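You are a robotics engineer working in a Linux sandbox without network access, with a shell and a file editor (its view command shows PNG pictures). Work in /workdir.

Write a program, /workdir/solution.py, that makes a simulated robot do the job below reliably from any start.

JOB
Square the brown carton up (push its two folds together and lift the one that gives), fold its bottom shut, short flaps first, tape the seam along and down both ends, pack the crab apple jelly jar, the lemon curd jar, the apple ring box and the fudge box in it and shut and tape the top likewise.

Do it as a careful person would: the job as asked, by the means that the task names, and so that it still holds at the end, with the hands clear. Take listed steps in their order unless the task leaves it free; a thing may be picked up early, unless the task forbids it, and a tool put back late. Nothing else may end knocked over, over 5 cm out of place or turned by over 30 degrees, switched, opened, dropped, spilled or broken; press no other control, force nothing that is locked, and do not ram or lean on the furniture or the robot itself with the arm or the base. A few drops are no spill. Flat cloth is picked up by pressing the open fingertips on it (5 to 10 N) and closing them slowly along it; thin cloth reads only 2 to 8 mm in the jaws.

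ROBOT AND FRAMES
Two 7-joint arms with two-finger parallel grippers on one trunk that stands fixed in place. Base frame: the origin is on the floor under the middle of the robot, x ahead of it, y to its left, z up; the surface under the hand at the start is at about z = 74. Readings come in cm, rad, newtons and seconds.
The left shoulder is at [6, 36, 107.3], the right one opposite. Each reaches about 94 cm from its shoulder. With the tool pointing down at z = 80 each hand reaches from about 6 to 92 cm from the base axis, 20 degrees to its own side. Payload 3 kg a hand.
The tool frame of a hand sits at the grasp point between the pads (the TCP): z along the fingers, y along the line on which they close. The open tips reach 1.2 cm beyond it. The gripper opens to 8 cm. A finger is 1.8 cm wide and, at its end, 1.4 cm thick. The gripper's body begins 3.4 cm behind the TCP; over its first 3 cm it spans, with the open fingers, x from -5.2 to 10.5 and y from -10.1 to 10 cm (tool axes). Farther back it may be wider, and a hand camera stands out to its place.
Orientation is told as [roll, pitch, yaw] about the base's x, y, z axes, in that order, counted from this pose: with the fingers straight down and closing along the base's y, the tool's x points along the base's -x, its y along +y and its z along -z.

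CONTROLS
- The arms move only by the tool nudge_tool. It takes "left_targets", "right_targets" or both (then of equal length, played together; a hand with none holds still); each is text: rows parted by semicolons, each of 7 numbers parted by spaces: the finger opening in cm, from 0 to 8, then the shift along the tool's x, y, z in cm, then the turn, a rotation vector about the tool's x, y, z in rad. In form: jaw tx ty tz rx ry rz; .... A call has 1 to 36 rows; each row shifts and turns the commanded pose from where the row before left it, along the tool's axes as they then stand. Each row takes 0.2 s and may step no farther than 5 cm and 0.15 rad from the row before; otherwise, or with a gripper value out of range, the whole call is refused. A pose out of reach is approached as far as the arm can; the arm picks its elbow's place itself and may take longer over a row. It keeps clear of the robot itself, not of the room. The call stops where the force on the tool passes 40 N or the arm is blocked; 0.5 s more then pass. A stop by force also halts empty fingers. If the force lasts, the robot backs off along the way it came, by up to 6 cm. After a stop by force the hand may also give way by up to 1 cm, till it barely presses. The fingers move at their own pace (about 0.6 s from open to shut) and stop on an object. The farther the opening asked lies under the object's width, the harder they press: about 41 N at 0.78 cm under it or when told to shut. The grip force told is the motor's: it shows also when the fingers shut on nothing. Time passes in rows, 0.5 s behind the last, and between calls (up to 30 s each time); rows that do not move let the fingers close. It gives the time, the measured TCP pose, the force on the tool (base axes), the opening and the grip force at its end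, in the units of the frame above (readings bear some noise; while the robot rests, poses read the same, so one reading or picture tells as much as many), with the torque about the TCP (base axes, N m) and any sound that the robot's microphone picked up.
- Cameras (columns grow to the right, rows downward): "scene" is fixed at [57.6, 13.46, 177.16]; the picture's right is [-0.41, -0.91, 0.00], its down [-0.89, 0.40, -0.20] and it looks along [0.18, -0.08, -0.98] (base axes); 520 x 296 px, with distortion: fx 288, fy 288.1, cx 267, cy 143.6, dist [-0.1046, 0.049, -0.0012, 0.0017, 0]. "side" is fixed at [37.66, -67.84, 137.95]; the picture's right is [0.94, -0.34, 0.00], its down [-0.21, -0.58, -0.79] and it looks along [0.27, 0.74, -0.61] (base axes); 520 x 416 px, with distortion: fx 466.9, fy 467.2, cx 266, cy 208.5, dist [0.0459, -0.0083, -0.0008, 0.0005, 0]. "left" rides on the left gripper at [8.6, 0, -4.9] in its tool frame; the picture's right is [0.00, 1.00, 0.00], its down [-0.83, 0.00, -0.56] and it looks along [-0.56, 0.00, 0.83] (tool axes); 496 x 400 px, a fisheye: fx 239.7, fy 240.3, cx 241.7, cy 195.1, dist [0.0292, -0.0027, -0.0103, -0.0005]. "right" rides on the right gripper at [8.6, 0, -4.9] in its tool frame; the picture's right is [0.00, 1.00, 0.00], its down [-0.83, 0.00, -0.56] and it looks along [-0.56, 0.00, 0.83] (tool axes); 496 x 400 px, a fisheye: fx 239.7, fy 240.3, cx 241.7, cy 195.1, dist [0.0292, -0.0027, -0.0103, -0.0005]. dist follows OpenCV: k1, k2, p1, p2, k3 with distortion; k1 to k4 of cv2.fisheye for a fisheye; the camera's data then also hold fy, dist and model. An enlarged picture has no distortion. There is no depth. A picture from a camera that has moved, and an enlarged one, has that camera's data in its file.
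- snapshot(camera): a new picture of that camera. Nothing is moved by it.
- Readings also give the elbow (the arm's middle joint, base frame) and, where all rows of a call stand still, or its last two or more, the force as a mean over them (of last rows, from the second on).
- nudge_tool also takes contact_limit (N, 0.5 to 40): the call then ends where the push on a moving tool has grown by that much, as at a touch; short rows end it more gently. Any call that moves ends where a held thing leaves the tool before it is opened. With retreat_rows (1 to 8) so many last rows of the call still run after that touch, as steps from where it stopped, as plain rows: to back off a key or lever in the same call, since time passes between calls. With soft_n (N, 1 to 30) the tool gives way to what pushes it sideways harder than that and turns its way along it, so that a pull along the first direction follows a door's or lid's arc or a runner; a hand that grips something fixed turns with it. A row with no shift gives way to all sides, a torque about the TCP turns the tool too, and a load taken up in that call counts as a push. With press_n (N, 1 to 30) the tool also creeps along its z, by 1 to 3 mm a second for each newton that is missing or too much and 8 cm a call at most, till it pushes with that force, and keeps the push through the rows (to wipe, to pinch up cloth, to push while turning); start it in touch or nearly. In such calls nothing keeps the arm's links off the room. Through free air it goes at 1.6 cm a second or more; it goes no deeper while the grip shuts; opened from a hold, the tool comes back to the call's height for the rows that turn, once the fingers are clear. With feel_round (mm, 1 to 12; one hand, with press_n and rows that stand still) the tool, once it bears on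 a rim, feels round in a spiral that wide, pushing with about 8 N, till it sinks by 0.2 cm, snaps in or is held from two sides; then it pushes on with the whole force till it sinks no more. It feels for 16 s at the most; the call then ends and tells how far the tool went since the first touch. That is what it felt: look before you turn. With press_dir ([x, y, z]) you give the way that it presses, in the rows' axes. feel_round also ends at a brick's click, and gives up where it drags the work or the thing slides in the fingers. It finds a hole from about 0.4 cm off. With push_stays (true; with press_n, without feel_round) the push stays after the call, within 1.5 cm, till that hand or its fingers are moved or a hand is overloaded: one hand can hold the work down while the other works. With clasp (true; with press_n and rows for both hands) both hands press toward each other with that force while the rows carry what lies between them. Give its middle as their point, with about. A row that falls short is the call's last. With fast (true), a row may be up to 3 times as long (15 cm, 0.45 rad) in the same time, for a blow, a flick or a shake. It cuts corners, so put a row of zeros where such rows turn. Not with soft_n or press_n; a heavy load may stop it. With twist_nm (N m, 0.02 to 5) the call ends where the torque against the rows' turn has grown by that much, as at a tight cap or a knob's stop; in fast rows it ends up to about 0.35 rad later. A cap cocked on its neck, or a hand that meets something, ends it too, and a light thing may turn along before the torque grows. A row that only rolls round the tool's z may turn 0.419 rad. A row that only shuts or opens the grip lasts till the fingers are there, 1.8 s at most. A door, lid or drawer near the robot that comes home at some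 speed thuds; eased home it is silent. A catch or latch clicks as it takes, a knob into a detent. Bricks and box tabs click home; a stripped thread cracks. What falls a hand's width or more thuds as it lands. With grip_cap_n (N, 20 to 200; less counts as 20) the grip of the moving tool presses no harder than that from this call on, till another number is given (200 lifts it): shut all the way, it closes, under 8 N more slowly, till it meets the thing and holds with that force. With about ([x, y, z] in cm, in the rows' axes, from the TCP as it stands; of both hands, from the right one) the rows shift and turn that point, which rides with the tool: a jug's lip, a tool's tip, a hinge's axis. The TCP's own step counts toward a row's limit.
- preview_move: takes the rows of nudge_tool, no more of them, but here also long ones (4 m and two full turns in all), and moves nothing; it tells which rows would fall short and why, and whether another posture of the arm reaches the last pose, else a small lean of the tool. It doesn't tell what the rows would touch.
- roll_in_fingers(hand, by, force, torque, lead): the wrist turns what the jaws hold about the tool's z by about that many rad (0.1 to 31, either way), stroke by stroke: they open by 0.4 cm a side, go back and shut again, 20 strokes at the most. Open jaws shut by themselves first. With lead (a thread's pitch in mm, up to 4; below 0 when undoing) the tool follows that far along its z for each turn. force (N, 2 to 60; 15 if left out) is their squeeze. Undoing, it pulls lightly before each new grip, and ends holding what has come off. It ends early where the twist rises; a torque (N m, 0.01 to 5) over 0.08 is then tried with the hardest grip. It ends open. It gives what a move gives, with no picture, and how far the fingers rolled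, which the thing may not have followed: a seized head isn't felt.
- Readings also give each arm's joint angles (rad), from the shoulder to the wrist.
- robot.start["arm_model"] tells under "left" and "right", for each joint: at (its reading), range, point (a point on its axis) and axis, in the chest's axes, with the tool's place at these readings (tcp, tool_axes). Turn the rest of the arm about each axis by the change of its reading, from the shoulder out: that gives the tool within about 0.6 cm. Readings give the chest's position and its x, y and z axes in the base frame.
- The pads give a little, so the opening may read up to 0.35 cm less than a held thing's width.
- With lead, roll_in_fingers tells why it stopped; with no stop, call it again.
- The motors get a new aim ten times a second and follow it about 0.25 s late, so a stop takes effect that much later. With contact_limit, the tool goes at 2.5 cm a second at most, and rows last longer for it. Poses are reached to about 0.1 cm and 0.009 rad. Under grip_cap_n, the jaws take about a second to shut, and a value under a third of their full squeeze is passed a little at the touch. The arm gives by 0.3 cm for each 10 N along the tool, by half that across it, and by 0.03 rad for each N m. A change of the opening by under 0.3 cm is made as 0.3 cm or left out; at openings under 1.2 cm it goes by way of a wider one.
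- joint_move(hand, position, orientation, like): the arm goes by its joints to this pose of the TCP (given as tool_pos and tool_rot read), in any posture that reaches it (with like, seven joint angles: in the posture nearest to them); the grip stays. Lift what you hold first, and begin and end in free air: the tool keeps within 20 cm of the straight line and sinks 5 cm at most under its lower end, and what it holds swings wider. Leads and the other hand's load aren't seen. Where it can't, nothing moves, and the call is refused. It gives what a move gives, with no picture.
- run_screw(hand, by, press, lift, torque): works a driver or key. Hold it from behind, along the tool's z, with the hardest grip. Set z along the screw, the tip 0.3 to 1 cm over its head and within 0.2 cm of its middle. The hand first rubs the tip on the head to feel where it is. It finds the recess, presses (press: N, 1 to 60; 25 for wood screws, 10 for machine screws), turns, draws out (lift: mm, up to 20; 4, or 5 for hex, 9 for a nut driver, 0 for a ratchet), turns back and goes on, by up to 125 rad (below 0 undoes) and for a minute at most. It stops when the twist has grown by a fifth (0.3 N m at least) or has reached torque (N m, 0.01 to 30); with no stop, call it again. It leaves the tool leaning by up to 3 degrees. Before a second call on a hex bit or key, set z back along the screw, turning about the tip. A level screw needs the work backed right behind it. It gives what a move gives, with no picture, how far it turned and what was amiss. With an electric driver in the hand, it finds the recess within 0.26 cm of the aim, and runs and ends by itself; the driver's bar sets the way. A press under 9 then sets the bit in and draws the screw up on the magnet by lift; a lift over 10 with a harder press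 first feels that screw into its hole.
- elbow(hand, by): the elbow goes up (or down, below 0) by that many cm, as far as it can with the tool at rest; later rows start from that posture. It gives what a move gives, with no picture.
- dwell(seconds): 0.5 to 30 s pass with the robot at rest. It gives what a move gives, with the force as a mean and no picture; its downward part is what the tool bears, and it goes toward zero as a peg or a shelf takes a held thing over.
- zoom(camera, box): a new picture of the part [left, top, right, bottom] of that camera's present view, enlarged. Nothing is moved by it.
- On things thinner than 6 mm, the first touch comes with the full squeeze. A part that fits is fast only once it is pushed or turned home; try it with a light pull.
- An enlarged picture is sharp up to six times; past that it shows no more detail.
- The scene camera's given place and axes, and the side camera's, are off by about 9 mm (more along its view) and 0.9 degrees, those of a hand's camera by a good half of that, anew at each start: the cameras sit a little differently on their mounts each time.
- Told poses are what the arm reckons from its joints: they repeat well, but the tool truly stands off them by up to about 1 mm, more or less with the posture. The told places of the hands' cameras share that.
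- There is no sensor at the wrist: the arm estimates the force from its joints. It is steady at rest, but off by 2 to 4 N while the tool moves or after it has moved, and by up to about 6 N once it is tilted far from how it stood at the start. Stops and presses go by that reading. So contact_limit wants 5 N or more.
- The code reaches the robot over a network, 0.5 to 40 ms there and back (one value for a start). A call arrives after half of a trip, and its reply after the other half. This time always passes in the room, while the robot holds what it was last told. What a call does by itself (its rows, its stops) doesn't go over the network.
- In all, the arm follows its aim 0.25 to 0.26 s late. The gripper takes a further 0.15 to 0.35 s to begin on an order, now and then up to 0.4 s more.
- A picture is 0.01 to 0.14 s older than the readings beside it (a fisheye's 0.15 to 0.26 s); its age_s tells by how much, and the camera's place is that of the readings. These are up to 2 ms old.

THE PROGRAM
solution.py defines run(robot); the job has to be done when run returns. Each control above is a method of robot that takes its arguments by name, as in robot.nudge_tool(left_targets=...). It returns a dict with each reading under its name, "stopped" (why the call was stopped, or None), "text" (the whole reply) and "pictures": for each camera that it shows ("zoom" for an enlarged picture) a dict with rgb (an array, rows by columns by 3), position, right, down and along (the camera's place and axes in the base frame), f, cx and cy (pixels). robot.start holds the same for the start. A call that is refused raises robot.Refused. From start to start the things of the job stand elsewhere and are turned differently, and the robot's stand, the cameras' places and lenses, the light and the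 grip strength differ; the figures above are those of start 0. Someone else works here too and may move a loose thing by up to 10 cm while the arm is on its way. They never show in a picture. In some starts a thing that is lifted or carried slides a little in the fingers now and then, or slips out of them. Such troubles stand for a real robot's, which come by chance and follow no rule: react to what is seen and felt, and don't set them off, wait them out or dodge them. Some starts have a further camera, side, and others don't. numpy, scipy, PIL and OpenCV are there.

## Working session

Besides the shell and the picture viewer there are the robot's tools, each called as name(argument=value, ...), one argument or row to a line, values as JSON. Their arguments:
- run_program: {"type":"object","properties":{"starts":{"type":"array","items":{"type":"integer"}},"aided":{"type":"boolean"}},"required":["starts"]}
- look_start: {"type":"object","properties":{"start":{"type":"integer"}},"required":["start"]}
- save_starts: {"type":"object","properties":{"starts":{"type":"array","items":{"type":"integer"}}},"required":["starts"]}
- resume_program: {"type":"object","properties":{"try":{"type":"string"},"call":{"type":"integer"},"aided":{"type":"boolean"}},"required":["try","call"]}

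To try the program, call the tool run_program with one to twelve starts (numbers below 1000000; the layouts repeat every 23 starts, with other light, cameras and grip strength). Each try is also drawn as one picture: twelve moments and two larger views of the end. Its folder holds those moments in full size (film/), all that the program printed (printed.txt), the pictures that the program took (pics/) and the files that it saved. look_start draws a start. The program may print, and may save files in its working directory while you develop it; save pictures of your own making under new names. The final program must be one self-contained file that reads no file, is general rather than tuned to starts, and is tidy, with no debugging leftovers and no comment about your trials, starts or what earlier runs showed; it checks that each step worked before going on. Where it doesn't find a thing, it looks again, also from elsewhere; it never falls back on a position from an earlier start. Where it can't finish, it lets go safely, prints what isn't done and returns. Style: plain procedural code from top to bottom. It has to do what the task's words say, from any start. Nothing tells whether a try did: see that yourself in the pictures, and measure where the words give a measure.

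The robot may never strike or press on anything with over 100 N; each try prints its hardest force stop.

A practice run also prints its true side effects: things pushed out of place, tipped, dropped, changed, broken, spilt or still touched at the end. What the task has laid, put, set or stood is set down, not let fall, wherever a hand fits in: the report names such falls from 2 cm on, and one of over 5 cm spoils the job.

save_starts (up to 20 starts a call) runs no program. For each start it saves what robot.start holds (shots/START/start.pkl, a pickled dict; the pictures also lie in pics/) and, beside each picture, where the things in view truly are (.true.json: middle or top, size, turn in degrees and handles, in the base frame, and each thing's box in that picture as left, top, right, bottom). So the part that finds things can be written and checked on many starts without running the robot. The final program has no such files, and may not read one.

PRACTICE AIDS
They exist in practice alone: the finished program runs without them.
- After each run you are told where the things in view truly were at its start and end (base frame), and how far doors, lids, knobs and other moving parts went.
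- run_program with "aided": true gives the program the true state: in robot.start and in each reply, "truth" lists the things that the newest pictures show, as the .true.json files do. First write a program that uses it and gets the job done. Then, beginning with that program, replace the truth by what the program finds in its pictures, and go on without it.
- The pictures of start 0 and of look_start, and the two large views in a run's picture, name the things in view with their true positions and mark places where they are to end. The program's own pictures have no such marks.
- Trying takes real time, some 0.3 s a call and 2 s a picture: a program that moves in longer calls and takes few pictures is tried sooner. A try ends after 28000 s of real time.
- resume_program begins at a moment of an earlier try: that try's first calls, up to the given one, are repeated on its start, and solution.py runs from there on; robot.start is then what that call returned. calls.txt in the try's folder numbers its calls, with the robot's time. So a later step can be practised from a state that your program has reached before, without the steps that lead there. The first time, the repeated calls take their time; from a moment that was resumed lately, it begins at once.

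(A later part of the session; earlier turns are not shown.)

```bash
cd /workdir; sed -n 420,803p src/c_steps.py; cat src/main.py
```

```text
    def hold(z):
        r = rot(heading(q[2]), 12) @ down(q[2] + 90)
        return at(q, 0, -3.1, hinge + z + FINGER * sin(12)) - TIP * r[:, 2], r

    rest()
    travel({'right': hold(5.5)}, hinge + FLAP + 5, jaw=8)
    go('right', hold(-0.15), step=0.6)
    log('held')
    fold_long('left', q, hinge)
    log('left long')
    go('right', hold(2), hold(9), step=1.5)
    fold_long('right', q, hinge)
    wait(10)
    log('right long')
    follow({h: [shifted(h, 7 * UP)] for h in HANDS}, step=1.0)


def shut(q, hinge):
    """Fold the upper flaps in, the short ones first. They spring back part of the way until they are taped."""
    for _ in tries('the flaps do not stay folded', 6):
        if min(q[4], q[6]) < 45:
            attempt(fold_shorts, q, hinge, 120 if hinge == ON_FLAPS else 108)
            q = see_again(hinge, with_flaps(q, shorts=60), q)
        else:
            attempt(fold_longs, q, hinge)
            q = see_again(hinge, with_flaps(q, 88, 45), q)
            if min(q[5], q[7]) > 28 and min(q[4], q[6]) > 78:
                return q


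def flap_root(place, hinge, long, side):
    """The middle of a flap's hinge, and the yaw in which the flap opens."""
    yaw = place[2] + (90 if long else 0) + (0 if side > 0 else 180)
    return at([*place[:2], yaw], (SHORT if long else LONG) / 2, 0, hinge if long else hinge - STEP), yaw


def inside_flap(place, long, side, angle, off=0.0):
    """A fingertip on the inner face of a flap that is opened outward by an angle."""
    root, yaw = flap_root(place, ON_BASE, long, side)
    out = heading(yaw)
    r = rot(np.cross(UP, out), np.interp(angle, [10, 70], [20, 0] if long else [0, -15] if side > 0 else [20, -15])) @ down(yaw + 180)
    normal = UP * sin(angle) - out * cos(angle)
    return root + 5.5 * (out * sin(angle) + UP * cos(angle)) + (off + FINGER * abs(r[:, 0] @ normal)) * normal - TIP * r[:, 2], r


def splay(q, long):
    def hands(side, angle):
        return inside_flap(q, long, side, angle)

    travel({h: inside_flap(q, long, SIDE[h], 0, 1.2) for h in HANDS}, ON_BASE + FLAP + 4, jaw=4)
    both(hands, np.arange(0, 126, 5), step=0.8)
    wait(3)
    both(hands, np.arange(125, 50, -10), step=1.2)
    follow({h: [shifted(h, 7 * UP)] for h in HANDS})


def outside_flap(place, long, side, angle, off=0.0):
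    """The side of the shut fingers against the edge of a flap that hangs outward, or their tip on its outer face."""
    root, yaw = flap_root(place, ON_BASE, long, side)
    out, along = heading(yaw), heading(yaw + 90)
    lean = np.interp(angle, [-35, 25], [0, 35 if long else 12])
    swing = np.interp(angle, [-50, -10], [15, 0]) * np.sign(along @ (root - shoulder('left' if side > 0 else 'right')))
    r = rot(along, lean) @ rot(out, swing) @ down(yaw + 180)
    radial, normal = UP * cos(angle) - out * sin(angle), UP * sin(angle) + out * cos(angle)
    sunk = r[:, 2] if angle + lean < 0 else -radial
    return root + FLAP * radial + CARD * normal + 1.7 * sunk + (FINGER + off) * r[:, 0] - TIP * r[:, 2], r


def raise_flaps(q, long):
    def hands(side, angle):
        return outside_flap(q, long, side, angle)

    start, most = min(q[4 + long], q[6 + long]), 14 if long else 12
    travel({h: outside_flap(q, long, SIDE[h], start, 1.2) for h in HANDS}, ON_BASE + FLAP + 4, jaw=0)
    both(hands, np.linspace(start, most, 21), step=0.8)
    both(hands, np.linspace(most, -25, 5), step=1.2)
    follow({h: [shifted(h, 5 * UP)] for h in HANDS})


def open_top(q):
    """Bend the top flaps far out, since the hands are wider than the carton."""
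    for _ in tries('the top flaps do not stay open'):
        for long in (0, 1):
            if max(q[4 + long], q[6 + long]) > -55:
                attempt(splay, q, long)
        q = see_again(ON_BASE, with_flaps(q, -71, -71), q)
        if max(q[4:]) < -55:
            return q


def raise_top(q):
    for _ in tries('the top flaps do not stay up'):
        for long in (0, 1):
            if min(q[4 + long], q[6 + long]) < -22:
                attempt(raise_flaps, q, long)
        q = see_again(ON_BASE, with_flaps(q, -11, -11), q)
        if min(q[4:]) > -22:
            return q


# ---------------------------------------------------------------- the tape

GUN_IN_HAND = np.array([[cos(GUN_TILT), 0, sin(GUN_TILT)], [0, -1, 0], [sin(GUN_TILT), 0, -cos(GUN_TILT)]])
EDGE = 1.1                  # the carton's top edges are as good as rounded by so much
STRAIGHT, BOW = LONG / 2 + CARD - EDGE, (ROLLER + EDGE) * math.pi / 2     # the roller's way to an edge, and round it
TAIL = 5.3                  # how far the tape goes down the ends
GAP_PER_TWIST = 0.035       # each degree by which the handle twists in the grip parts the fingers by so much
FIRM_GRIP = 26.0            # with fewer newtons the handle twists before the rolling tape sticks to the ends

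# The handle's lean along that way. The roller is drawn over the near edge and led over the far one: pushed end-on, it jams.
LEANS = ((-14.5, -12.5, -11.2, -9.75, 2.5, 8.3, 10.6, 12.0, 13.4), (-16, -8, 12, 38, 38, -20, -20, 20, 58))
PUSHES = ((2.5, 6.0, 9.6, 10.4, 12.6, 13.6), (11, 9, 9, 4, 4, 16))


def gun_grip(place, lift):
    return at(place, GRIP_AT[0], 0, GUN_AXIS + GRIP_AT[2] + lift), rot(UP, place[2]) @ GUN_IN_HAND.T


def see_gun():
    """Look at the gun from close by. Gives its place if it lies on its plate."""
    for _ in tries('the tape gun is not where it was seen', 5):
        if GUN in S['fallen']:
            return None
        travel({'left': gun_grip(S['at'][GUN], 20)}, 26, jaw=6)
        place = locate(GUN, look('left'))
        if math.dist(gun_grip(place, 20)[0], pose('left')[0]) < 3 and GUN not in S['fallen']:
            return place


def hub_in_hand():
    """By how much the hub of the gun's roll is off its place in the left hand."""
    def hub(offset):
        return gun_model(p + (offset - GRIP_AT) @ axes, axes)[1:2]

    views, (p, r) = look('left'), pose('left')
    axes = (r @ GUN_IN_HAND).T
    return cover(views, [np.where(coloured(views[0], 'red'), 1.0, -1.0)], hub, np.zeros(3), [1, 0.5, 1])[0]


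def check_grip():
    hub = hub_in_hand()
    print('hub', hub, 'first', S['hub'])  # DEV
    if abs(hub - S['hub']).max() > 0.55:
        raise Failed('the tape gun has slid in the fingers')


def take_gun(place):
    """Grip the handle. The gun's home is where it is first taken, whether or not it slips out later."""
    go('left', gun_grip(place, 6))
    S['put_back']['left'] = gun_grip(S.setdefault('gun home', place), 0)
    S['fallen'].add(GUN)
    approach({'left': [gun_grip(place, 0)]})
    go('left', jaw=0, grip_cap_n=200)
    if abs(gap('left') - HANDLE) > 0.25:
        go('left', jaw=6)
        raise Failed('the handle is not between the fingers')
    S['roller'], S['gun gap'] = ROLLER_AT - GRIP_AT, gap('left')


def lay_gun_back(hinge):
    p, r = S['cmd']['left']
    roller = p + r @ GUN_IN_HAND @ (ROLLER_AT - GRIP_AT)
    low = TABLE + hinge + FLAP + 2 - roller[2]
    if low > 0 and math.dist(roller[:2], S['carton'][:2]) < 22:
        go('left', within_reach('left', p + low * UP, r), step=2)
    put_back('left', hinge + 12)


def end_grip(hand, gun, q, hinge):
    """The hand's pose on the end of a fallen gun's handle, and its distance from the carton."""
    def room(r):
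        points = (end + HAND @ r.T - at(q, 0, 0, 0)) @ np.transpose(footing(q)[1])
        return (abs(points) - [LONG / 2, SHORT / 2, top_of(q, hinge)]).max(axis=1).min()

    origin, (x, y, z) = gun_frame(gun)
    end, jaws = origin + END_AT * x, y if abs(y[2]) < 0.8 else z
    easy = heading(bearing(end - shoulder(hand)) - 57 * SIDE[hand])
    r = max((frame(jaws[2] * jaws - UP, side * jaws) for side in (1, -1)), key=lambda r: min(room(r), 2.5) - 0.3 * r[:, 0] @ easy)
    return end, r, room(r)


def right_gun(hand, gun, p, r, place, height):
    """Lift a fallen gun by its handle's end, so that it swings down between the fingers, and lay it on its plate at a place.

    If it can only be gripped across the other way, it is first stood on its roll with the handle up."""
    def laying(angle, behind):
        lean = np.interp(angle, [20, 70], [0, 50])
        spot = at(place, END_AT - behind + 1.25 * HANG * (1 - cos(angle)), 0, HANG * sin(angle) + GUN_AXIS * cos(angle))
        return within_reach(hand, spot, frame(sin(lean) * heading(place[2]) - cos(lean) * UP, sides.sum() * heading(place[2] + 90)))

    sides, upright = gun_frame(gun)[1][1:] @ r[:, 1], down(lean_and_yaw(hand, p, r)[1])
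    last = 0 if abs(sides[0]) > 0.5 else 38
    travel({hand: (p - 7 * r[:, 2], r)}, 32, jaw=6)
    approach({hand: [(p, r)]})
    go(hand, jaw=0, grip_cap_n=20)
    log('end grip')
    if not holds(hand):
        raise Failed('the handle is not between the fingers')
    S['put_back'][hand] = laying(last + 2, 0)
    go(hand, within_reach(hand, at([*p[:2], 0], 0, 0, height + HANG), upright), step=1.5)
    glog('hanging', place, 0)
    travel({hand: laying(80, 5)}, height + HANG, step=2.5, turn=0.1)
    glog('tilted', place, 0)
    go(hand, *[laying(angle, 5) for angle in np.linspace(80, last + 7, 12)], laying(last + 7, 0), step=1.5)
    go(hand, laying(last, 0), step=0.5, contact_limit=10)
    glog('laid', place, 0)
    go(hand, jaw=6)
    go(hand, shifted(hand, 12 * UP))
    S['at'][GUN] = place


def fetch_gun(gun, home, hinge):
    """Bring a fallen gun a step nearer home. The right hand passes it to the left; the carton makes way."""
    q = see_again(hinge, S['carton'], with_flaps(S['carton'], 90, 90))
    hand = min(HANDS, key=lambda h: max(1.0, stretch(h, *end_grip(h, gun, q, hinge)[:2])))
    p, r, room = end_grip(hand, gun, q, hinge)
    print('fetch', hand, 'room %.1f stretch %.1f' % (room, stretch(hand, p, r)))  # DEV
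    if stretch(hand, p, r) > 2:
        raise Failed('the tape gun is out of reach')
    aside = station('roll') + [0, -4 if p[1] > q[1] and hand == 'left' else 23, 0]
    rest()
    if (room < 1.5 or hand == 'right') and p[2] < TABLE + hinge and not near(q, aside, 3, 10):
        drag(q, aside, hinge)
        see_again(hinge, [*aside, *q[3:]], q)
    elif hand == 'left':
        right_gun(hand, gun, p, r, home, 4 + (top_of(q, hinge) if min(p[1], gun[1] + 15 * sin(gun[2])) < q[1] + 12 else 6))
    else:
        right_gun(hand, gun, p, r, station('roll') + [-5, -5, -100], 4 + max(gun[3], 6))


def return_gun(hinge):
    """Put the gun back, from wherever it may have fallen."""
    home = S.get('gun home', S['at'][GUN])
    for _ in tries('the tape gun cannot be put back', 12):
        if holds('left') and attempt(lay_gun_back, hinge):
            S['at'][GUN] = home
            S['fallen'].discard(GUN)
        attempt(put_back, 'right')
        rest('right')
        if holds('left'):
            continue
        if GUN in S['fallen']:
            last = S['at'][GUN]
            gun = locate(GUN, look_at('left' if last[1] > -20 else 'right', last, 38))
            if gun_frame(gun)[1][2, 2] > 0.97 and gun[3] < 4.5 and near(gun, home, 10, 25):
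                S['at'][GUN] = gun[:3]
                S['fallen'].remove(GUN)
                rest('left', swing=0.1)
            elif math.dist(gun[:2], last[:2]) < 12:
                attempt(fetch_gun, gun, home, hinge)
        elif (gun := see_gun()) is not None:
            if near(gun, home, 2.5, 12):
                return S.pop('gun home', None)
            attempt(take_gun, gun)


def gun_pose(place, roller, lean, push):
    """The hand's pose with the roller at a point and the handle leaning ahead, set off so that the roller pushes with a force."""
    ahead = heading(place[2])
    x, y = -UP * cos(lean) - ahead * sin(lean), UP * sin(lean) - ahead * cos(lean)
    gun = np.column_stack([x, y, np.cross(x, y)])
    arm, r = gun @ S['roller'], gun @ GUN_IN_HAND.T
    give = 0.025 * push + 0.015 * r[:, 2] * (r[:, 2] @ push) + 0.0003 * np.cross(np.cross(arm, push), arm)
    return roller - arm + give, r


def on_seam(place, hinge, s, lean, push=0.0, off=0.0):
    """The gun with its roller s cm along the seam from the middle, round the edges and down the ends."""
    bend = np.clip((abs(s) - STRAIGHT) / BOW, 0, 1) * 90
    normal = np.sign(s) * heading(place[2]) * sin(bend) + UP * cos(bend)
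    inside = at(place, np.clip(s, -STRAIGHT, STRAIGHT), 0, hinge + CARD - 0.05 - EDGE - max(0.0, abs(s) - STRAIGHT - BOW))
    return gun_pose(place, inside + (EDGE + ROLLER + off) * normal, lean, -push * normal)


def touch_down(q, hinge, s, lean):
    """Lower the roller until it bears on the flaps, which tells how far it stands out of the hand."""
    go('left', on_seam(q, hinge, s, lean, off=1.0), step=1.0)
    bear_down('left', [on_seam(q, hinge, s, lean, off=off) for off in np.arange(0.2, -1.5, -0.2)], 6)
    p, r = pose('left')
    roller = p + r @ GUN_IN_HAND @ S['roller']
    S['roller'] = S['roller'] + [(roller[2] - (TABLE + hinge + CARD - 0.05 + ROLLER)) / cos(lean), 0, 0]
    log('touch %s' % S['roller'])


def hold_down(q, hinge):
    """The right hand holds both long flaps down at the near end."""
    def holder(z):
        r = rot(heading(q[2] + 90), -20) @ down(q[2])
        return at(q, -8.5, 0, hinge + z) - r @ [FINGER, 0, TIP], r

    travel({'right': holder(8)}, hinge + FLAP + 4, jaw=8)
    go('right', holder(1.5), step=0.6)
    go('right', jaw=4.5)
    go('right', holder(0.05), step=0.5)
    log('holder')


def tack(q, hinge):
    """A short piece of tape in the far half keeps the long flaps down, which frees the hand that holds them."""
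    check_grip()
    touch_down(q, hinge, 3, 20)
    go('left', *[on_seam(q, hinge, s, np.interp(s, [3, 5], [20, 35]), 12) for s in np.arange(3.5, 7.6, 0.5)], turn=0.05)
    log('tack')
    go('left', shifted('left', 13 * UP), step=1.5)
    go('right', shifted('right', 2 * UP), shifted('right', 8 * UP), step=2)
    log('let go')
    views = look('right')
    print('tacked', [flap_angle(views, carton_scores(views), with_flaps(q, 90, 90), hinge, k) for k in (1, 3)])  # DEV
    if min(flap_angle(views, carton_scores(views), with_flaps(q, 90, 90), hinge, k) for k in (1, 3)) < 65:
        raise Failed('the tack does not hold the flaps down')


def lay_strip(q, hinge):
    """One strip up the near end, along the seam and down the far end, while the other hand steadies the carton.

    A weak grip gets a shorter lever on the ends, and presses the tape home there in dabs: it pushes hardest while it yields."""
    def steady(off):
        return on_long_face(q, hinge, -1, 90, 1.8, off, -2.0, lean=38)

    def gun(s, push):
        return on_seam(q, hinge, s, np.interp(s, LEANS[0], leans), push)

    def roll(*stops):
        S['heard'] = ''
        for first, last in zip(stops, stops[1:]):
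            way = np.linspace(first, last, round((last - first) * 2.5) + 1)[1:]
            go('left', *[gun(s, np.interp(s, *PUSHES)) for s in way], turn=0.05)
            if weak and abs(last) > STRAIGHT + BOW:
                go('left', gun(last, 0), S['cmd']['left'], step=0.4)
            glog('  at %.1f' % last, q, hinge)
        return 'snap' not in S['heard']

    end, leans, weak = STRAIGHT + BOW - EDGE + TAIL, list(LEANS[1]), S['now']['left_grip_force'] < FIRM_GRIP
    if weak:
        leans[0] -= 10
        leans[-1] += 2 * sum(stretch('left', *on_seam(q, hinge, end, leans[-1] + more)) < 1 for more in range(2, 13, 2))
    travel({'right': steady(2)}, hinge + 8, jaw=8)
    bear_down('right', [steady(off) for off in np.arange(-0.4, -1.5, -0.2)], 9)
    log('steady %s %s' % (leans[0], leans[-1]))
    go('left', *[on_seam(q, hinge, s, leans[0], off=off) for s, off in ((-9, 5), (-12, 3), (-end, 1.3))], step=3, turn=0.1)
    check_grip()
    go('left', gun(-end, 11), step=0.4)
    roll(-end, -17.0, -15.7)
    whole = roll(-15.7, -14.4, 12.0)
    S['roller'] = rot(UP, -np.clip((gap('left') - S['gun gap']) / GAP_PER_TWIST, 0, 5)) @ S['roller']
    whole &= roll(12.0, 13.8, 15.1)
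    roll(15.1, 16.4, end)
    go('left', on_seam(q, hinge, end, 40, 6), turn=0.04)
    glog('cut', q, hinge)
    S['whole'] = whole
    go('left', shifted('left', 3 * heading(q[2])), shifted('left', 3 * heading(q[2]) + 20 * UP), step=2)
    go('right', steady(5), step=2)


def tape(q, hinge):
    rest('left', swing=0.1)
    rest('right')
    if see_gun() is None:
        raise Failed('the tape gun does not lie on its plate')
    take_gun(S['at'][GUN])
    S['hub'] = hub_in_hand()
    hold_down(q, hinge)
    go('left', shifted('left', 3 * UP), step=1.0)
    travel({'left': on_seam(q, hinge, 3, 20, off=4)}, hinge + 12, step=3.5, turn=0.12)
    tack(q, hinge)
    lay_strip(q, hinge)


def seal(q, hinge):
    S['whole'] = False
    for _ in tries('the tape does not run along the seam and down both ends', 8):
        if not near(q, station('work'), 1.6, 3):
            attempt(drag, q, station('work'), hinge)
            q = see_again(hinge, [*station('work'), *q[3:]], q)
        attempt(tape, q, hinge)
        returned = attempt(return_gun, hinge)
        rest('left')
        q = see_again(hinge, with_flaps(S['carton'], 90, 90), S['carton'])
        if S['whole'] and min(q[4:]) > 80 and is_taped(S['views'], q, hinge):
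            return q
        if not returned:
            raise Failed('the tape gun is not at hand')
        if min(q[5], q[7]) < 28:
            q = shut(q, hinge)


# ---------------------------------------------------------------- the job

def run(robot):
    setup(robot)
    to_do = ['square the carton up', 'fold its bottom shut', 'tape its bottom', *('pack the ' + name for name in GOODS),
             'fold its top shut', 'tape its top']
    try:
        q = survey()
        clear_table(q)
        q = square_up(q)
        to_do.pop(0)
        q = shut(stand_up(q), ON_FLAPS)
        to_do.pop(0)
        q = seal(q, ON_FLAPS)
        to_do.pop(0)
        q = open_top(turn_over(q))
        for name in GOODS:
            q = pack(name, q)
            to_do.pop(0)
        q = shut(raise_top(q), ON_BASE)
        to_do.pop(0)
        seal(q, ON_BASE)
        to_do.pop(0)
    except Exception as trouble:
        print('Stopped: %s.' % trouble)
        back_off()
        for hand in HANDS:
            attempt(put_back, hand)
    attempt(rest)
    if 'gun home' in S:
        to_do.append('put the tape gun back')
    print('Not done: %s.' % ', '.join(to_do) if to_do else 'The carton is packed and taped.')
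```

```bash
cd /workdir; cat src/dbg.py src/t21.py src/mk.sh src/final.sh; cat vis/v.py; cat vis/t40.py
```

```text
# ---- development only
import pickle, time as _time
from PIL import Image
TRUE = {}; ALL = {}
_print = print
def print(*a):
    # everything goes to a file; only the essentials to the reply
    with open('log.txt', 'a') as f: _print(*a, file=f)
    if str(a[0]).startswith(('Trouble', 'Stopped', 'Not done', 'The ')):
        _said[0] += 1
        if _said[0] < 4 or not str(a[0]).startswith(('Trouble', 'The r', 'The l')): _print('t%.0f' % S['now']['time'], str(a[0]).replace('a move did not finish: ', '')[:90])
def _note_truth(r):
    return {t['name'].replace('brown carton ', ''): t for t in r.get('truth', [])}
_n = [0]
_look = look
def look(*hands):
    real = S['robot']; R = {}
    class Spy:
        Refused = real.Refused
        def dwell(s, **k): return real.dwell(**k)
        def snapshot(s, camera): R[camera] = real.snapshot(camera=camera); return R[camera]
    S['robot'] = Spy()
    try: views = _look(*hands)
    finally: S['robot'] = real
    TRUE.clear()
    for r in R.values(): TRUE.update(_note_truth(r))
    ALL.update(TRUE)
    _n[0] += 1
    S['dump'] = dict(pics={h: dict(r['pictures'][h]) for h, r in R.items()}, truth=TRUE, poses={h: pose(h) for h in HANDS}, time=S['now']['time'],
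                     mount={h: m.copy() for h, m in MOUNT.items()}, table=S.get('table'), at=dict(S['at']), size=dict(S['size']), room=S.get('room'))
    dump()
    return views
def dump(**more):
    S['dump'].update(more); pickle.dump(S['dump'], open('look%02d.pkl' % _n[0], 'wb'))
_said = [0]
_call = call
_new = ['']
def call(control, **k):
    r = _call(control, **k); _new[0] += ' '.join(l for l in r['text'].split('\n') if 'heard' in l).replace('heard: ', ' ')
    import sys
    f, names = sys._getframe(1), []
    while f and f.f_code.co_name != 'run': names.append(f.f_code.co_name); f = f.f_back
    with open('joints.txt', 'a') as j:
        _print('t%.0f' % r['time'], '<'.join([n for n in names if n not in ('follow', 'go', 'both', 'attempt')][:3]), *['%s %s p%s F%s g%.2f/%.0f' % (h[0], np.round(r[h + '_joint angles'], 2).tolist(), np.round(pose(h)[0], 1).tolist(), np.int32(force(h)).tolist(), gap(h), r[h + '_grip_force']) for h in HANDS], file=j)
    if r['stopped']: print('  stopped t%.0f' % r['time'], r['stopped'])
    return r
def heard():
    h = _new[0]; _new[0] = ''
    return h
def log(tag):
    print(tag, 't%.0f' % S['now']['time'], *['%s F%s d%s g%.2f' % (h[0], np.round(force(h)).astype(int).tolist(), np.round(pose(h)[0] - S['cmd'][h][0], 2).tolist(), gap(h)) for h in HANDS], heard())
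def true_lying(T):
    if 'back wall' in T and ('left wall' in T or 'right wall' in T):
        w = T.get('left wall') or T['right wall']
        yaw = 90 + wrap(bearing(T['back wall']['axis']), 180)
        th = 180 - T['back wall']['now']
        c = np.array(T['back wall']['centre']) + SHORT / 2 * cos(th) * heading(yaw)
        return np.array([c[0], c[1], yaw, th])
def true_upright(T, guess, hinge):
    e = 'bottom' if hinge > 12 else 'top'
    N = ['%s %s flap' % (k, e) for k in ('left', 'right', 'front', 'back')]
    if not all(n in T for n in N[2:]): return None
    f, b = T[N[2]], T[N[3]]
    c = (np.array(f['pivot']) + b['pivot']) / 2
    yaw = guess[2] + wrap(bearing(f['axis']) - guess[2], 180)
    d = np.array(f['pivot']) - c
    q = np.array([c[0], c[1], yaw, wrap(bearing(d) - yaw - 90, 180), *guess[4:]], float)
    for n in N:
        if n in T:
            k = int(round((bearing(np.array(T[n]['pivot']) - c) - yaw) / 90)) % 4
            q[4 + k] = T[n]['now']
    return q
_see, _locate, _calibrate, _find_carton, _is_packed = see, locate, calibrate, find_carton, is_packed
def _compare(tag, q, t, extra='', **more):
    dump(kind=tag, true=t, found=q, **more)
    print('look %d t%.0f' % (_n[0], S['now']['time']), tag, np.round(q, 1).tolist(), 'err', None if t is None else np.round(q - t, 1).tolist(), extra, heard())
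_merits = []
def find_carton(*a):
    q, m = _find_carton(*a); _merits.append(round(float(m), 2)); return q, m
def see(*guesses):
    _merits.clear()
    try: q, hinge = _see(*guesses)
    except Failed: print('merits', _merits); raise
    _compare('upright' if hinge else 'lying', q, true_upright(TRUE, q, hinge) if hinge else true_lying(TRUE), str(_merits), guess=guesses[0][0], hinge=hinge)
    return q, hinge
def locate(name, views):
    q = _locate(name, views); g = TRUE.get('red tape gun' if name == GUN else name)
    if len(q) == 6 and name == GUN:
        print('look %d t%.0f fallen gun' % (_n[0], S['now']['time']), gun_text(gun_frame(q)), '| true', ALL.get('red tape gun') and gun_text(true_gun(ALL['red tape gun'])), heard()); return q
    t = g and (np.array([*g['handles'][0][:2], g['yaw']]) if name == GUN else np.array([*g['centre'][:2], q[2] + wrap(g['yaw'] - q[2], 180) * ('box' in name)]))
    if g and len(q) == 6: t = np.array([*t, g['centre'][2] - TABLE - S['size'][name][2] / 2, *q[4:]])
    _compare('gun' if name == GUN else name, q, t, ('tilt %s z %.1f' % (g['tilt'], g['centre'][2] - TABLE) if g and g.get('tilt') else '') + (' size %s' % (S['size'][name],) if name in S['fallen'] else ''), fallen=name in S['fallen']); return q
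def calibrate(views):
    q, found = _calibrate(views)
    print('mount', [np.round(m, 2).tolist() for m in MOUNT.values()], 'merit %.2f' % found, 'table', np.array(S['table']))
    _compare('flat', q, true_lying(TRUE)); return q, found


def restore(run, n):
    import glob
    D = pickle.load(open(glob.glob('/workdir/runs/%s*/look%02d.pkl' % (run, n))[0], 'rb'))
    MOUNT.update(D['mount']); S.update({k: D[k] for k in ('table', 'at', 'room')})
    S['jaw'] = {h: 0.0 if S['now'][h + '_grip_force'] > 10 else min(8.0, round(gap(h), 1)) for h in HANDS}
    for h in HANDS: S.setdefault(('green', h), (np.array([-0.2, -0.3]), 140))
    return D
def gun_state(q=None, hinge=0):
    g = _note_truth(S['robot'].snapshot(camera='left')).get('red tape gun')
    if not g: return ''
    p, r = pose('left'); G = r @ GUN_IN_HAND
    H = G.T @ (np.array(g['handles'][0]) - p) + GRIP_AT; C = G.T @ (np.array(g['centre']) - p) + GRIP_AT
    d = C - H
    twist, tilt = bearing(d) - 10.8, math.degrees(math.asin(d[2] / np.linalg.norm(d)))
    out = 'H%s twist %.1f tilt %.1f' % (np.round(H, 1).tolist(), twist, tilt)
    if q is not None:
        R = rot(UP, twist) @ rot([0, 1, 0], -tilt)
        w = p + G @ (C + R @ (ROLLER_AT - [9.39, 1.79, 0]) - GRIP_AT) - at(q, 0, 0, hinge)
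        out += ' roller %.2f %.2f %.2f' % (w @ heading(q[2]), w @ heading(q[2] + 90), w[2])
    return out
def glog(tag, q, hinge):
    f = force('left')
    (p, r), (pc, rc) = pose('left'), S['cmd']['left']
    w = Rot.from_matrix(r @ rc.T).as_rotvec() / 0.0003; B = np.array([heading(q[2]), heading(q[2] + 90), UP])
    print(tag, 'F', np.round(B @ f).astype(int).tolist(), 'm%.0f' % (100 * B[1] @ S['now']['left_moment']), 'g%.2f' % gap('left'), gun_state(q, hinge) if GUN_STATE else '', heard())
GUN_STATE = False


def true_gun(g):
    from scipy.optimize import least_squares
    H, C = np.array(g['handles'][0]), np.array(g['centre'])
    half = (g['foot_top_z'][1] - g['foot_top_z'][0]) / 2 if 'foot_top_z' in g else 2.9
    def res(w):
        R = Rot.from_rotvec(w).as_matrix()
        return [*(R @ [9.39, 1.79, 0] - (C - H)), (R[2, 2] - cos(g.get('tilt', 0))) * 5, abs(R[2]) @ [30.7, 12.5, 5.8] / 2 - half, wrap(bearing(R[:, 0]) - g['yaw']) / 20]
    best = min((least_squares(res, r.as_rotvec()) for r in Rot.random(25, random_state=1)), key=lambda o: o.cost)
    return H, Rot.from_rotvec(best.x).as_matrix().T
def gun_text(gun):
    return 'H %s yaw/pitch/roll %s' % (np.round(gun[0] - TABLE * UP, 1).tolist(), np.int32(Rot.from_matrix(gun[1].T).as_euler('ZYX', degrees=True)).tolist())


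def drop(name, u, v, height, turn):
    hand = GOODS[name]['hand']
    back, grip, lean = pick(name, 0.7)
    gun = S['at'][GUN]
    travel({hand: (at(gun, u, v, grip + height), leaning(turn, lean))}, grip + max(8, height), step=3)
    go(hand, jaw=8); wait(1.0)
    back_off()
    print('DROP', name, u, v, height)


def run(robot):
    setup(robot)
    survey()
    chance = np.random.default_rng(int(S['now']['left_tool_pos'][0] * 100))
    home = {n: S['at'][n][:2].copy() for n in GOODS}
    lost = set()
    for k in range(DROPS):
        name = ('apple ring box', 'crab apple jelly jar')[k % 2]
        if name in lost: continue
        u, v = chance.uniform(2, 20), chance.uniform(-4, 6)
        if not attempt(drop, name, u, v, chance.choice([8, 8, 15]), chance.uniform(-50, 30)): put_back('left'); continue
        for n in range(3):
            if attempt(carry, name, home[name], range(-60, 61, 20), 8): print('RECOVERED', name, n); break
            put_back('left')
        else:
            print('LOST', name); lost.add(name)
DROPS = 10
#!/bin/bash
cd /workdir/src; cat a_motion.py b_vision.py b2_find.py c_steps.py dbg.py "$@" > ../solution.py; python3 -m py_compile ../solution.py
#!/bin/bash
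# the clean build: no dbg.py, no log lines
cd /workdir/src; cat a_motion.py b_vision.py b2_find.py c_steps.py main.py | grep -v -E '^\s*g?log\(|# DEV' > /workdir/solution.py
cd /workdir; python3 - <<'P'
import re,ast
s=open('solution.py').read()
s=re.sub(r'\n+(# -{20,})', r'\n\n\n\1', s); s=re.sub(r'\n{4,}', '\n\n\n', s).rstrip()+'\n'
open('solution.py','w').write(s); ast.parse(s); print(len(s.split('\n')),'lines, longest',max(map(len,s.split('\n'))))
P
import sys, pickle, json, glob, time
src=''.join(open('/workdir/src/'+f).read() for f in ('a_motion.py','b_vision.py'))
import os
for f in ('b2_find.py','c_steps.py'):
    if os.path.exists('/workdir/src/'+f): src+=open('/workdir/src/'+f).read()
exec(compile(src,'sol','exec'))
from PIL import Image
S['fallen']=set(); S['size']={n:g['size'] for n,g in GOODS.items()}
np.set_printoptions(precision=2,suppress=True,linewidth=170)
def shot(s):
    st=pickle.load(open(f'/workdir/shots/{s}/start.pkl','rb'))
    T={}
    for f in glob.glob(f'/workdir/shots/{s}/pics/*.true.json'):
        for t in json.load(open(f))['things']: T[t['name'].replace('brown carton ','')]=t
    for h in HANDS: MOUNT[h][:]=0
    return [make_view(h,st['pictures'][h]) for h in HANDS],T
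def flat_truth(T):
    if 'back wall' in T and 'left wall' in T:
        b,l=np.array(T['back wall']['centre']),np.array(T['left wall']['centre'])
        yaw=bearing(l-b); return np.array([*((b+l)/2-1.5*heading(yaw))[:2],yaw,2.0])
def draw(view,solids,k=2,crop=True,col=(0,255,255)):
    im=cv2.resize(np.clip(view['rgb'],0,255).astype(np.uint8),None,fx=k,fy=k,interpolation=cv2.INTER_CUBIC)
    if not solids: return im
    c=np.vstack([s.reshape(-1,3) for s in solids]); a,b,t=edge_points(view,solids)
    px=(project(view,c[a]*(1-t)+c[b]*t)+0.5)*k-0.5
    for p in px: cv2.circle(im,tuple(np.int32(p*8)),5,col,-1,cv2.LINE_AA,3)
    if crop and len(px):
        lo=np.maximum(px.min(0)-25,0).astype(int); hi=(px.max(0)+25).astype(int); im=im[lo[1]:hi[1],lo[0]:hi[0]]
    return im
def sheet(ims,cols,name='/tmp/a.png',h=None,labels=None):
    if h: ims=[cv2.resize(i,(max(1,int(i.shape[1]*h/i.shape[0])),h),interpolation=cv2.INTER_AREA) for i in ims]
    H=max(i.shape[0] for i in ims); W=max(i.shape[1] for i in ims)
    out=np.zeros((H*math.ceil(len(ims)/cols),W*cols,3),np.uint8)
    for n,i in enumerate(ims):
        out[n//cols*H:n//cols*H+i.shape[0],n%cols*W:n%cols*W+i.shape[1]]=i
        if labels: cv2.putText(out,str(labels[n]),(n%cols*W+3,n//cols*H+14),0,0.5,(255,255,0),1)
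    Image.fromarray(out).save(name)
def load(run,n):
    D=pickle.load(open(glob.glob(f'/workdir/runs/{run}*/look{n:02d}.pkl')[0],'rb'))
    MOUNT.update(D['mount'])
    for k in ('table','gun','goods','at','room'):
        if D.get(k) is not None: S[k]=D[k]
    for h in HANDS: S.setdefault(('green',h),(np.array([-0.2,-0.3]),140))
    D['views']=[make_view(h,p) for h,p in D['pics'].items()]
    return D
def crop(view,solids,k=2,m=10):
    px=project(view,np.vstack([s.reshape(-1,3) for s in solids])); lo=np.maximum(px.min(0)-m,0).astype(int); hi=(px.max(0)+m).astype(int)
    return cv2.resize(np.clip(view['rgb'][lo[1]:hi[1],lo[0]:hi[0]],0,255).astype(np.uint8),None,fx=k,fy=k,interpolation=cv2.INTER_CUBIC)
exec(open('rp.py').read())
ims=[];lab=[]
for s in sys.argv[1:]:
    P=begin('088_start'+s)
    A=after_tape(P)
    for n,(a,b) in enumerate(A):
        hinge=ON_FLAPS if n<len(A)-1 else ON_BASE
        views=[view_of(a),view_of(b)]
        q,m=max((find_carton(views,np.array([*station('work'),-2 if hinge==ON_FLAPS else 2,88,k,88,k],float),hinge) for k in (90,45)),key=lambda f:f[1])
        print(s,a[0],np.round(q,1),round(m,2),end=' '); is_taped(views,q,hinge)
        if len(A)>2 and n<2:
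            ims+=[draw(v,upright_carton(q,hinge)) for v in views]; lab+=[f'{s} {a[0]}']*2
sheet(ims,4,h=330,labels=lab)
```

```bash
cd /workdir; grep -n -v "^look.*err \[-\?0\.[0-3], -\?0\.[0-3]" runs/091_start205/log.txt | cut -c1-200 | tail -50; echo; tail -40 runs/091_start211/log.txt | cut -c1-200
```

```text
3:look 3 t12 gun [62.7, 42.2, -3.0] err None  
9:shut on apple ring box 4.0 lean 0 yaw 5 t29 l F[-2, 0, 3] d[0.01, 0.05, 0.05] g3.94 r F[1, 0, 1] d[0.06, -0.01, 0.01] g8.01 
10:picked apple ring box t30 l F[-1, 0, -2] d[0.03, -0.02, -0.02] g3.94 r F[0, -1, 1] d[0.08, -0.0, 0.0] g8.01 
11:DROP apple ring box 4.4636519646239945 1.4685647909319517 15
12:look 7 t51 apple ring box [67.0, 48.3, 174.2] err [-0.0, -1.7, 2.2] tilt 90 z 2.0 size (7.5, 6.0, 4.0) 
13:Trouble: the apple ring box is not to be found
16:shut on apple ring box 6.0 lean 0 yaw -9 t136 l F[-1, -1, 1] d[0.04, 0.05, -0.01] g5.90 r F[0, -1, 0] d[0.0, 0.08, 0.04] g8.01 
17:picked apple ring box t137 l F[-1, -1, -2] d[-0.01, 0.02, -0.02] g5.90 r F[-1, -1, 0] d[0.02, 0.08, 0.03] g8.01 
18:put apple ring box None [-0.01  0.06 -0.01] t144 l F[0, 0, 1] d[-0.01, 0.06, -0.11] g5.90 r F[1, -1, 0] d[0.0, 0.08, 0.04] g8.01 
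19:RECOVERED apple ring box 1
21:shut on crab apple jelly jar 5.0 lean 0 yaw -29 t156 l F[-1, 0, 1] d[-0.04, 0.07, -0.11] g4.91 r F[1, -2, 1] d[0.0, 0.08, 0.04] g8.01 
22:picked crab apple jelly jar t157 l F[-1, 0, -4] d[0.0, 0.01, -0.05] g4.91 r F[2, 1, 1] d[0.01, 0.07, 0.03] g8.01 
23:DROP crab apple jelly jar 18.883793801679165 5.36359200832708 8
24:look 27 t180 crab apple jelly jar [84.1, 47.0, 25.7] err [-0.7, -0.7, 0.0] tilt 90 z 2.5 size (6.2, 5.0, 5.0) 
25:look 30 t193 crab apple jelly jar [83.8, 47.1, 25.2] err [-1.0, -0.6, 0.0] tilt 90 z 2.5 size (6.2, 5.0, 5.0) 
26:look 31 t199 crab apple jelly jar [84.0, 47.3, 201.4] err [-0.8, -0.4, 0.0] tilt 90 z 2.5 
27:shut on crab apple jelly jar 5.0 lean 0 yaw 1 t205 l F[-2, 0, 2] d[0.04, 0.12, -0.01] g5.26 r F[0, 0, 2] d[-0.02, -0.01, 0.03] g8.01 
28:picked crab apple jelly jar t206 l F[-2, -1, -3] d[-0.01, 0.14, 0.0] g5.08 r F[0, 0, 1] d[-0.01, -0.0, 0.02] g8.01 
29:put crab apple jelly jar None [-0.03  0.13  0.04] t214 l F[-2, -1, 4] d[-0.03, 0.13, -0.06] g5.06 r F[1, 0, 0] d[-0.02, 0.01, 0.02] g8.01 
30:RECOVERED crab apple jelly jar 0
32:shut on apple ring box 6.0 lean 0 yaw -0 t225 l F[-2, -2, 0] d[0.03, 0.15, -0.1] g5.90 r F[0, 1, 1] d[0.0, -0.0, 0.01] g8.01 
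33:picked apple ring box t226 l F[-1, -1, -1] d[0.04, 0.11, -0.16] g5.90 r F[2, 1, 1] d[0.01, 0.01, 0.0] g8.01 
34:DROP apple ring box 18.06288713437788 2.849563191629401 15
38:shut on apple ring box 6.0 lean 24 yaw 32 t270 l F[0, -1, 1] d[-0.05, 0.1, 0.02] g6.03 r F[0, 1, 1] d[-0.04, 0.02, -0.01] g8.01 
39:picked apple ring box t271 l F[0, -1, -1] d[-0.08, 0.05, -0.03] g6.03 r F[0, 1, 1] d[-0.03, 0.02, -0.03] g8.01 
40:put apple ring box None [-0.04  0.04  0.1 ] t279 l F[0, -1, 1] d[-0.04, 0.04, 0.0] g6.03 r F[2, 0, 0] d[-0.05, 0.02, 0.0] g8.01 
41:RECOVERED apple ring box 0
43:shut on crab apple jelly jar 5.0 lean 0 yaw 4 t291 l F[-1, -1, 1] d[-0.05, 0.07, 0.06] g4.93 r F[0, -1, 1] d[-0.04, 0.02, -0.01] g8.01 
44:picked crab apple jelly jar t292 l F[-1, 0, -4] d[-0.04, 0.05, -0.01] g4.93 r F[-1, -1, 0] d[-0.02, 0.03, -0.03] g8.01 
45:DROP crab apple jelly jar 10.346391226079321 2.71439799676448 8
46:Trouble: the crab apple jelly jar is not to be found
47:Trouble: the crab apple jelly jar is not to be found
48:Trouble: the crab apple jelly jar is not to be found
49:LOST crab apple jelly jar
51:shut on apple ring box 6.0 lean 0 yaw -35 t499 l F[0, -1, 0] d[0.1, 0.08, 0.11] g0.00 r F[0, 2, 1] d[-0.07, -0.02, -0.04] g8.01 
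52:Trouble: the apple ring box is not between the fingers
55:shut on apple ring box 6.0 lean 0 yaw -36 t528 l F[-1, -1, 1] d[0.01, 0.03, -0.03] g5.90 r F[0, -1, 1] d[-0.01, 0.05, 0.02] g8.01 
56:picked apple ring box t529 l F[0, -1, -2] d[-0.06, 0.05, -0.09] g5.90 r F[1, -1, 1] d[0.01, 0.06, 0.0] g8.01 
57:DROP apple ring box 2.086206820278293 -3.2459595040453557 8
60:shut on apple ring box 6.0 lean 18 yaw -8 t561 l F[1, -1, 0] d[-0.01, -0.05, 0.04] g5.90 r F[1, 0, 0] d[-0.06, 0.01, -0.01] g8.01 
61:picked apple ring box t562 l F[0, -1, -2] d[-0.03, -0.04, 0.01] g5.90 r F[1, 1, -1] d[-0.03, 0.01, -0.01] g8.01 
62:put apple ring box None [-0.03 -0.11  0.22] t568 l F[-1, 0, -2] d[-0.03, -0.11, 0.12] g5.90 r F[2, 0, 1] d[-0.06, 0.03, 0.0] g8.01 
63:RECOVERED apple ring box 0
65:shut on apple ring box 6.0 lean 0 yaw -40 t580 l F[1, -1, 0] d[-0.04, -0.12, 0.13] g5.90 r F[1, 0, 1] d[-0.03, 0.07, -0.01] g8.01 
66:picked apple ring box t581 l F[0, -1, -2] d[-0.03, -0.12, 0.1] g5.90 r F[2, -1, 0] d[-0.04, 0.07, -0.01] g8.01 
67:DROP apple ring box 6.36961082171638 0.6177851774456649 8
70:shut on apple ring box 6.0 lean 0 yaw -46 t626 l F[0, 0, 0] d[-0.0, 0.04, 0.01] g5.90 r F[1, 0, 1] d[0.02, -0.01, -0.01] g8.01 
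71:picked apple ring box t627 l F[1, 0, -1] d[0.02, 0.02, -0.04] g5.90 r F[2, -1, 1] d[0.03, -0.01, -0.01] g8.01 
72:put apple ring box None [-0.06 -0.    0.16] t633 l F[0, 0, -1] d[-0.06, -0.0, 0.06] g5.90 r F[0, -1, 1] d[0.0, -0.0, 0.01] g8.01 
73:RECOVERED apple ring box 0

shut on apple ring box 4.0 lean 0 yaw 60 t181 l F[0, 2, 0] d[-0.11, -0.08, -0.01] g3.94 r F[1, 0, -1] d[-0.03, -0.0, -0.05] g8.00 
picked apple ring box t182 l F[1, 0, 0] d[-0.09, -0.03, -0.02] g3.94 r F[1, 0, -1] d[-0.02, 0.01, -0.06] g8.00 
The right hand is not clear: a move did not finish: right hand out of reach, approached as far as the arm can: row 2 (row 2: the arm is stretched; short by 0.5 cm and 0.0 rad)
DROP apple ring box 18.06288713437788 2.849563191629401 15
look 27 t204 apple ring box [90.8, 40.0, -20.2] err [0.4, 0.1, 83.8] tilt 90 z 3.7 size (6.0, 4.0, 7.5)  thud
look 30 t218 apple ring box [90.5, 40.0, -22.6] err [0.1, 0.1, 81.4] tilt 90 z 3.7 size (6.0, 4.0, 7.5) 
look 31 t224 apple ring box [90.6, 39.9, -22.9] err [0.2, 0.0, 81.1] tilt 90 z 3.7 
shut on apple ring box 4.0 lean 18 yaw -23 t230 l F[1, 1, 2] d[-0.1, 0.04, 0.03] g3.94 r F[1, 1, -2] d[-0.07, 0.0, -0.03] g8.00 
picked apple ring box t231 l F[0, 2, -1] d[-0.08, -0.0, -0.03] g3.94 r F[2, 1, -2] d[-0.05, 0.01, -0.03] g8.00 
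put apple ring box None [ 0.   -0.09  0.19] t238 l F[-1, 1, -1] d[0.0, -0.09, 0.09] g3.94 r F[2, 0, -2] d[-0.07, 0.01, -0.03] g8.00 
RECOVERED apple ring box 0
look 32 t243 apple ring box [74.4, 24.9, 0.4] err [0.2, 0.0, -89.6] tilt 90 z 3.7 
shut on apple ring box 4.0 lean 0 yaw 0 t248 l F[-1, 0, 1] d[0.0, -0.04, 0.06] g3.94 r F[2, 0, -1] d[-0.06, 0.01, -0.04] g8.00 
picked apple ring box t249 l F[0, 2, -1] d[0.04, -0.07, 0.01] g3.94 r F[2, 0, -1] d[-0.05, 0.01, -0.05] g8.00 
The right hand is not clear: a move did not finish: right hand out of reach, approached as far as the arm can: row 1 (row 1: the arm is stretched; short by 1.2 cm and 0.0 rad)
DROP apple ring box 10.346391226079321 2.71439799676448 8
look 35 t270 apple ring box [73.2, 39.4, 165.4, 6.3, 23.6, -2.2] err [0.1, -0.6, -5.6, 0.6, 0.0, 0.0] tilt 85 z 9.4 size (6.0, 4.0, 7.5) 
look 38 t286 apple ring box [73.2, 40.0, -28.9, 5.8, 1.5, -5.8] err [0.1, -0.0, -19.9, 0.1, 0.0, 0.0] tilt 85 z 9.4 size (6.0, 4.0, 7.5) 
shut on apple ring box 4.0 lean 0 yaw -29 t296 l F[2, 1, 1] d[-0.06, 0.03, -0.02] g3.94 r F[2, 0, -1] d[0.03, 0.01, -0.02] g8.00 
picked apple ring box t297 l F[-1, 1, -3] d[-0.0, 0.08, -0.04] g3.94 r F[2, 0, -1] d[0.04, 0.02, -0.03] g8.00 
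put apple ring box None [ 0.01 -0.01  0.15] t303 l F[0, 0, 1] d[0.01, -0.01, 0.05] g3.94 r F[2, 0, -1] d[0.03, 0.01, -0.03] g8.00 
RECOVERED apple ring box 0
look 39 t308 apple ring box [74.5, 25.0, 0.6] err [0.3, 0.0, -71.4] tilt 90 z 3.7 
shut on apple ring box 4.0 lean 0 yaw 1 t313 l F[2, 2, 3] d[0.09, -0.01, 0.0] g3.94 r F[1, 0, -1] d[0.02, 0.0, -0.02] g8.00 
picked apple ring box t314 l F[0, 0, -4] d[0.02, -0.03, 0.02] g3.94 r F[1, 0, -2] d[0.03, 0.01, -0.03] g8.00 
  stopped t315 stopped in row 5 (left hand): the held thing left the tool; the commanded pose is now the measured one
Trouble: a move did not finish: stopped in row 5 (left hand): the held thing left the tool; the commanded pose is now the measured one
The right hand is not clear: a move did not finish: right hand out of reach, approached as far as the arm can: row 1 (row 1: the arm is stretched; short by 1.2 cm and 0.0 rad)
look 42 t331 apple ring box [75.8, 26.1, -5.7] err [0.1, -0.0, -89.7] tilt 90 z 3.7 size (6.0, 4.0, 7.5) 
look 43 t337 apple ring box [75.8, 26.1, -5.9] err [0.1, -0.0, -89.9] tilt 90 z 3.7 
shut on apple ring box 4.0 lean 0 yaw -6 t342 l F[1, -1, 1] d[0.02, -0.04, -0.03] g3.94 r F[2, 0, -1] d[0.04, -0.02, -0.02] g8.00 
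picked apple ring box t343 l F[-1, 0, -1] d[0.04, -0.09, -0.08] g3.94 r F[2, 1, -1] d[0.07, -0.03, -0.04] g8.00 
The right hand is not clear: a move did not finish: right hand out of reach, approached as far as the arm can: row 1 (row 1: the arm is stretched; short by 1.2 cm and 0.0 rad)
DROP apple ring box 2.086206820278293 -3.2459595040453557 8
look 46 t364 apple ring box [66.1, 26.5, 112.2] err [0.1, 0.1, -0.8] tilt 90 z 2.0 size (7.5, 6.0, 4.0) 
look 47 t371 apple ring box [66.2, 26.3, 112.5] err [0.2, -0.1, -0.5] tilt 90 z 2.0 
shut on apple ring box 6.0 lean 0 yaw -68 t376 l F[0, 0, 2] d[0.06, -0.01, -0.07] g5.89 r F[1, -1, 0] d[-0.01, 0.01, 0.04] g8.00 
picked apple ring box t377 l F[-1, 1, -1] d[0.04, -0.05, -0.04] g5.89 r F[0, -1, 0] d[0.0, 0.0, 0.03] g8.00 
put apple ring box None [ 0.13 -0.01  0.12] t385 l F[1, 1, 1] d[0.13, -0.01, 0.02] g5.89 r F[1, -1, -1] d[-0.01, -0.01, 0.05] g8.00 
RECOVERED apple ring box 0
```

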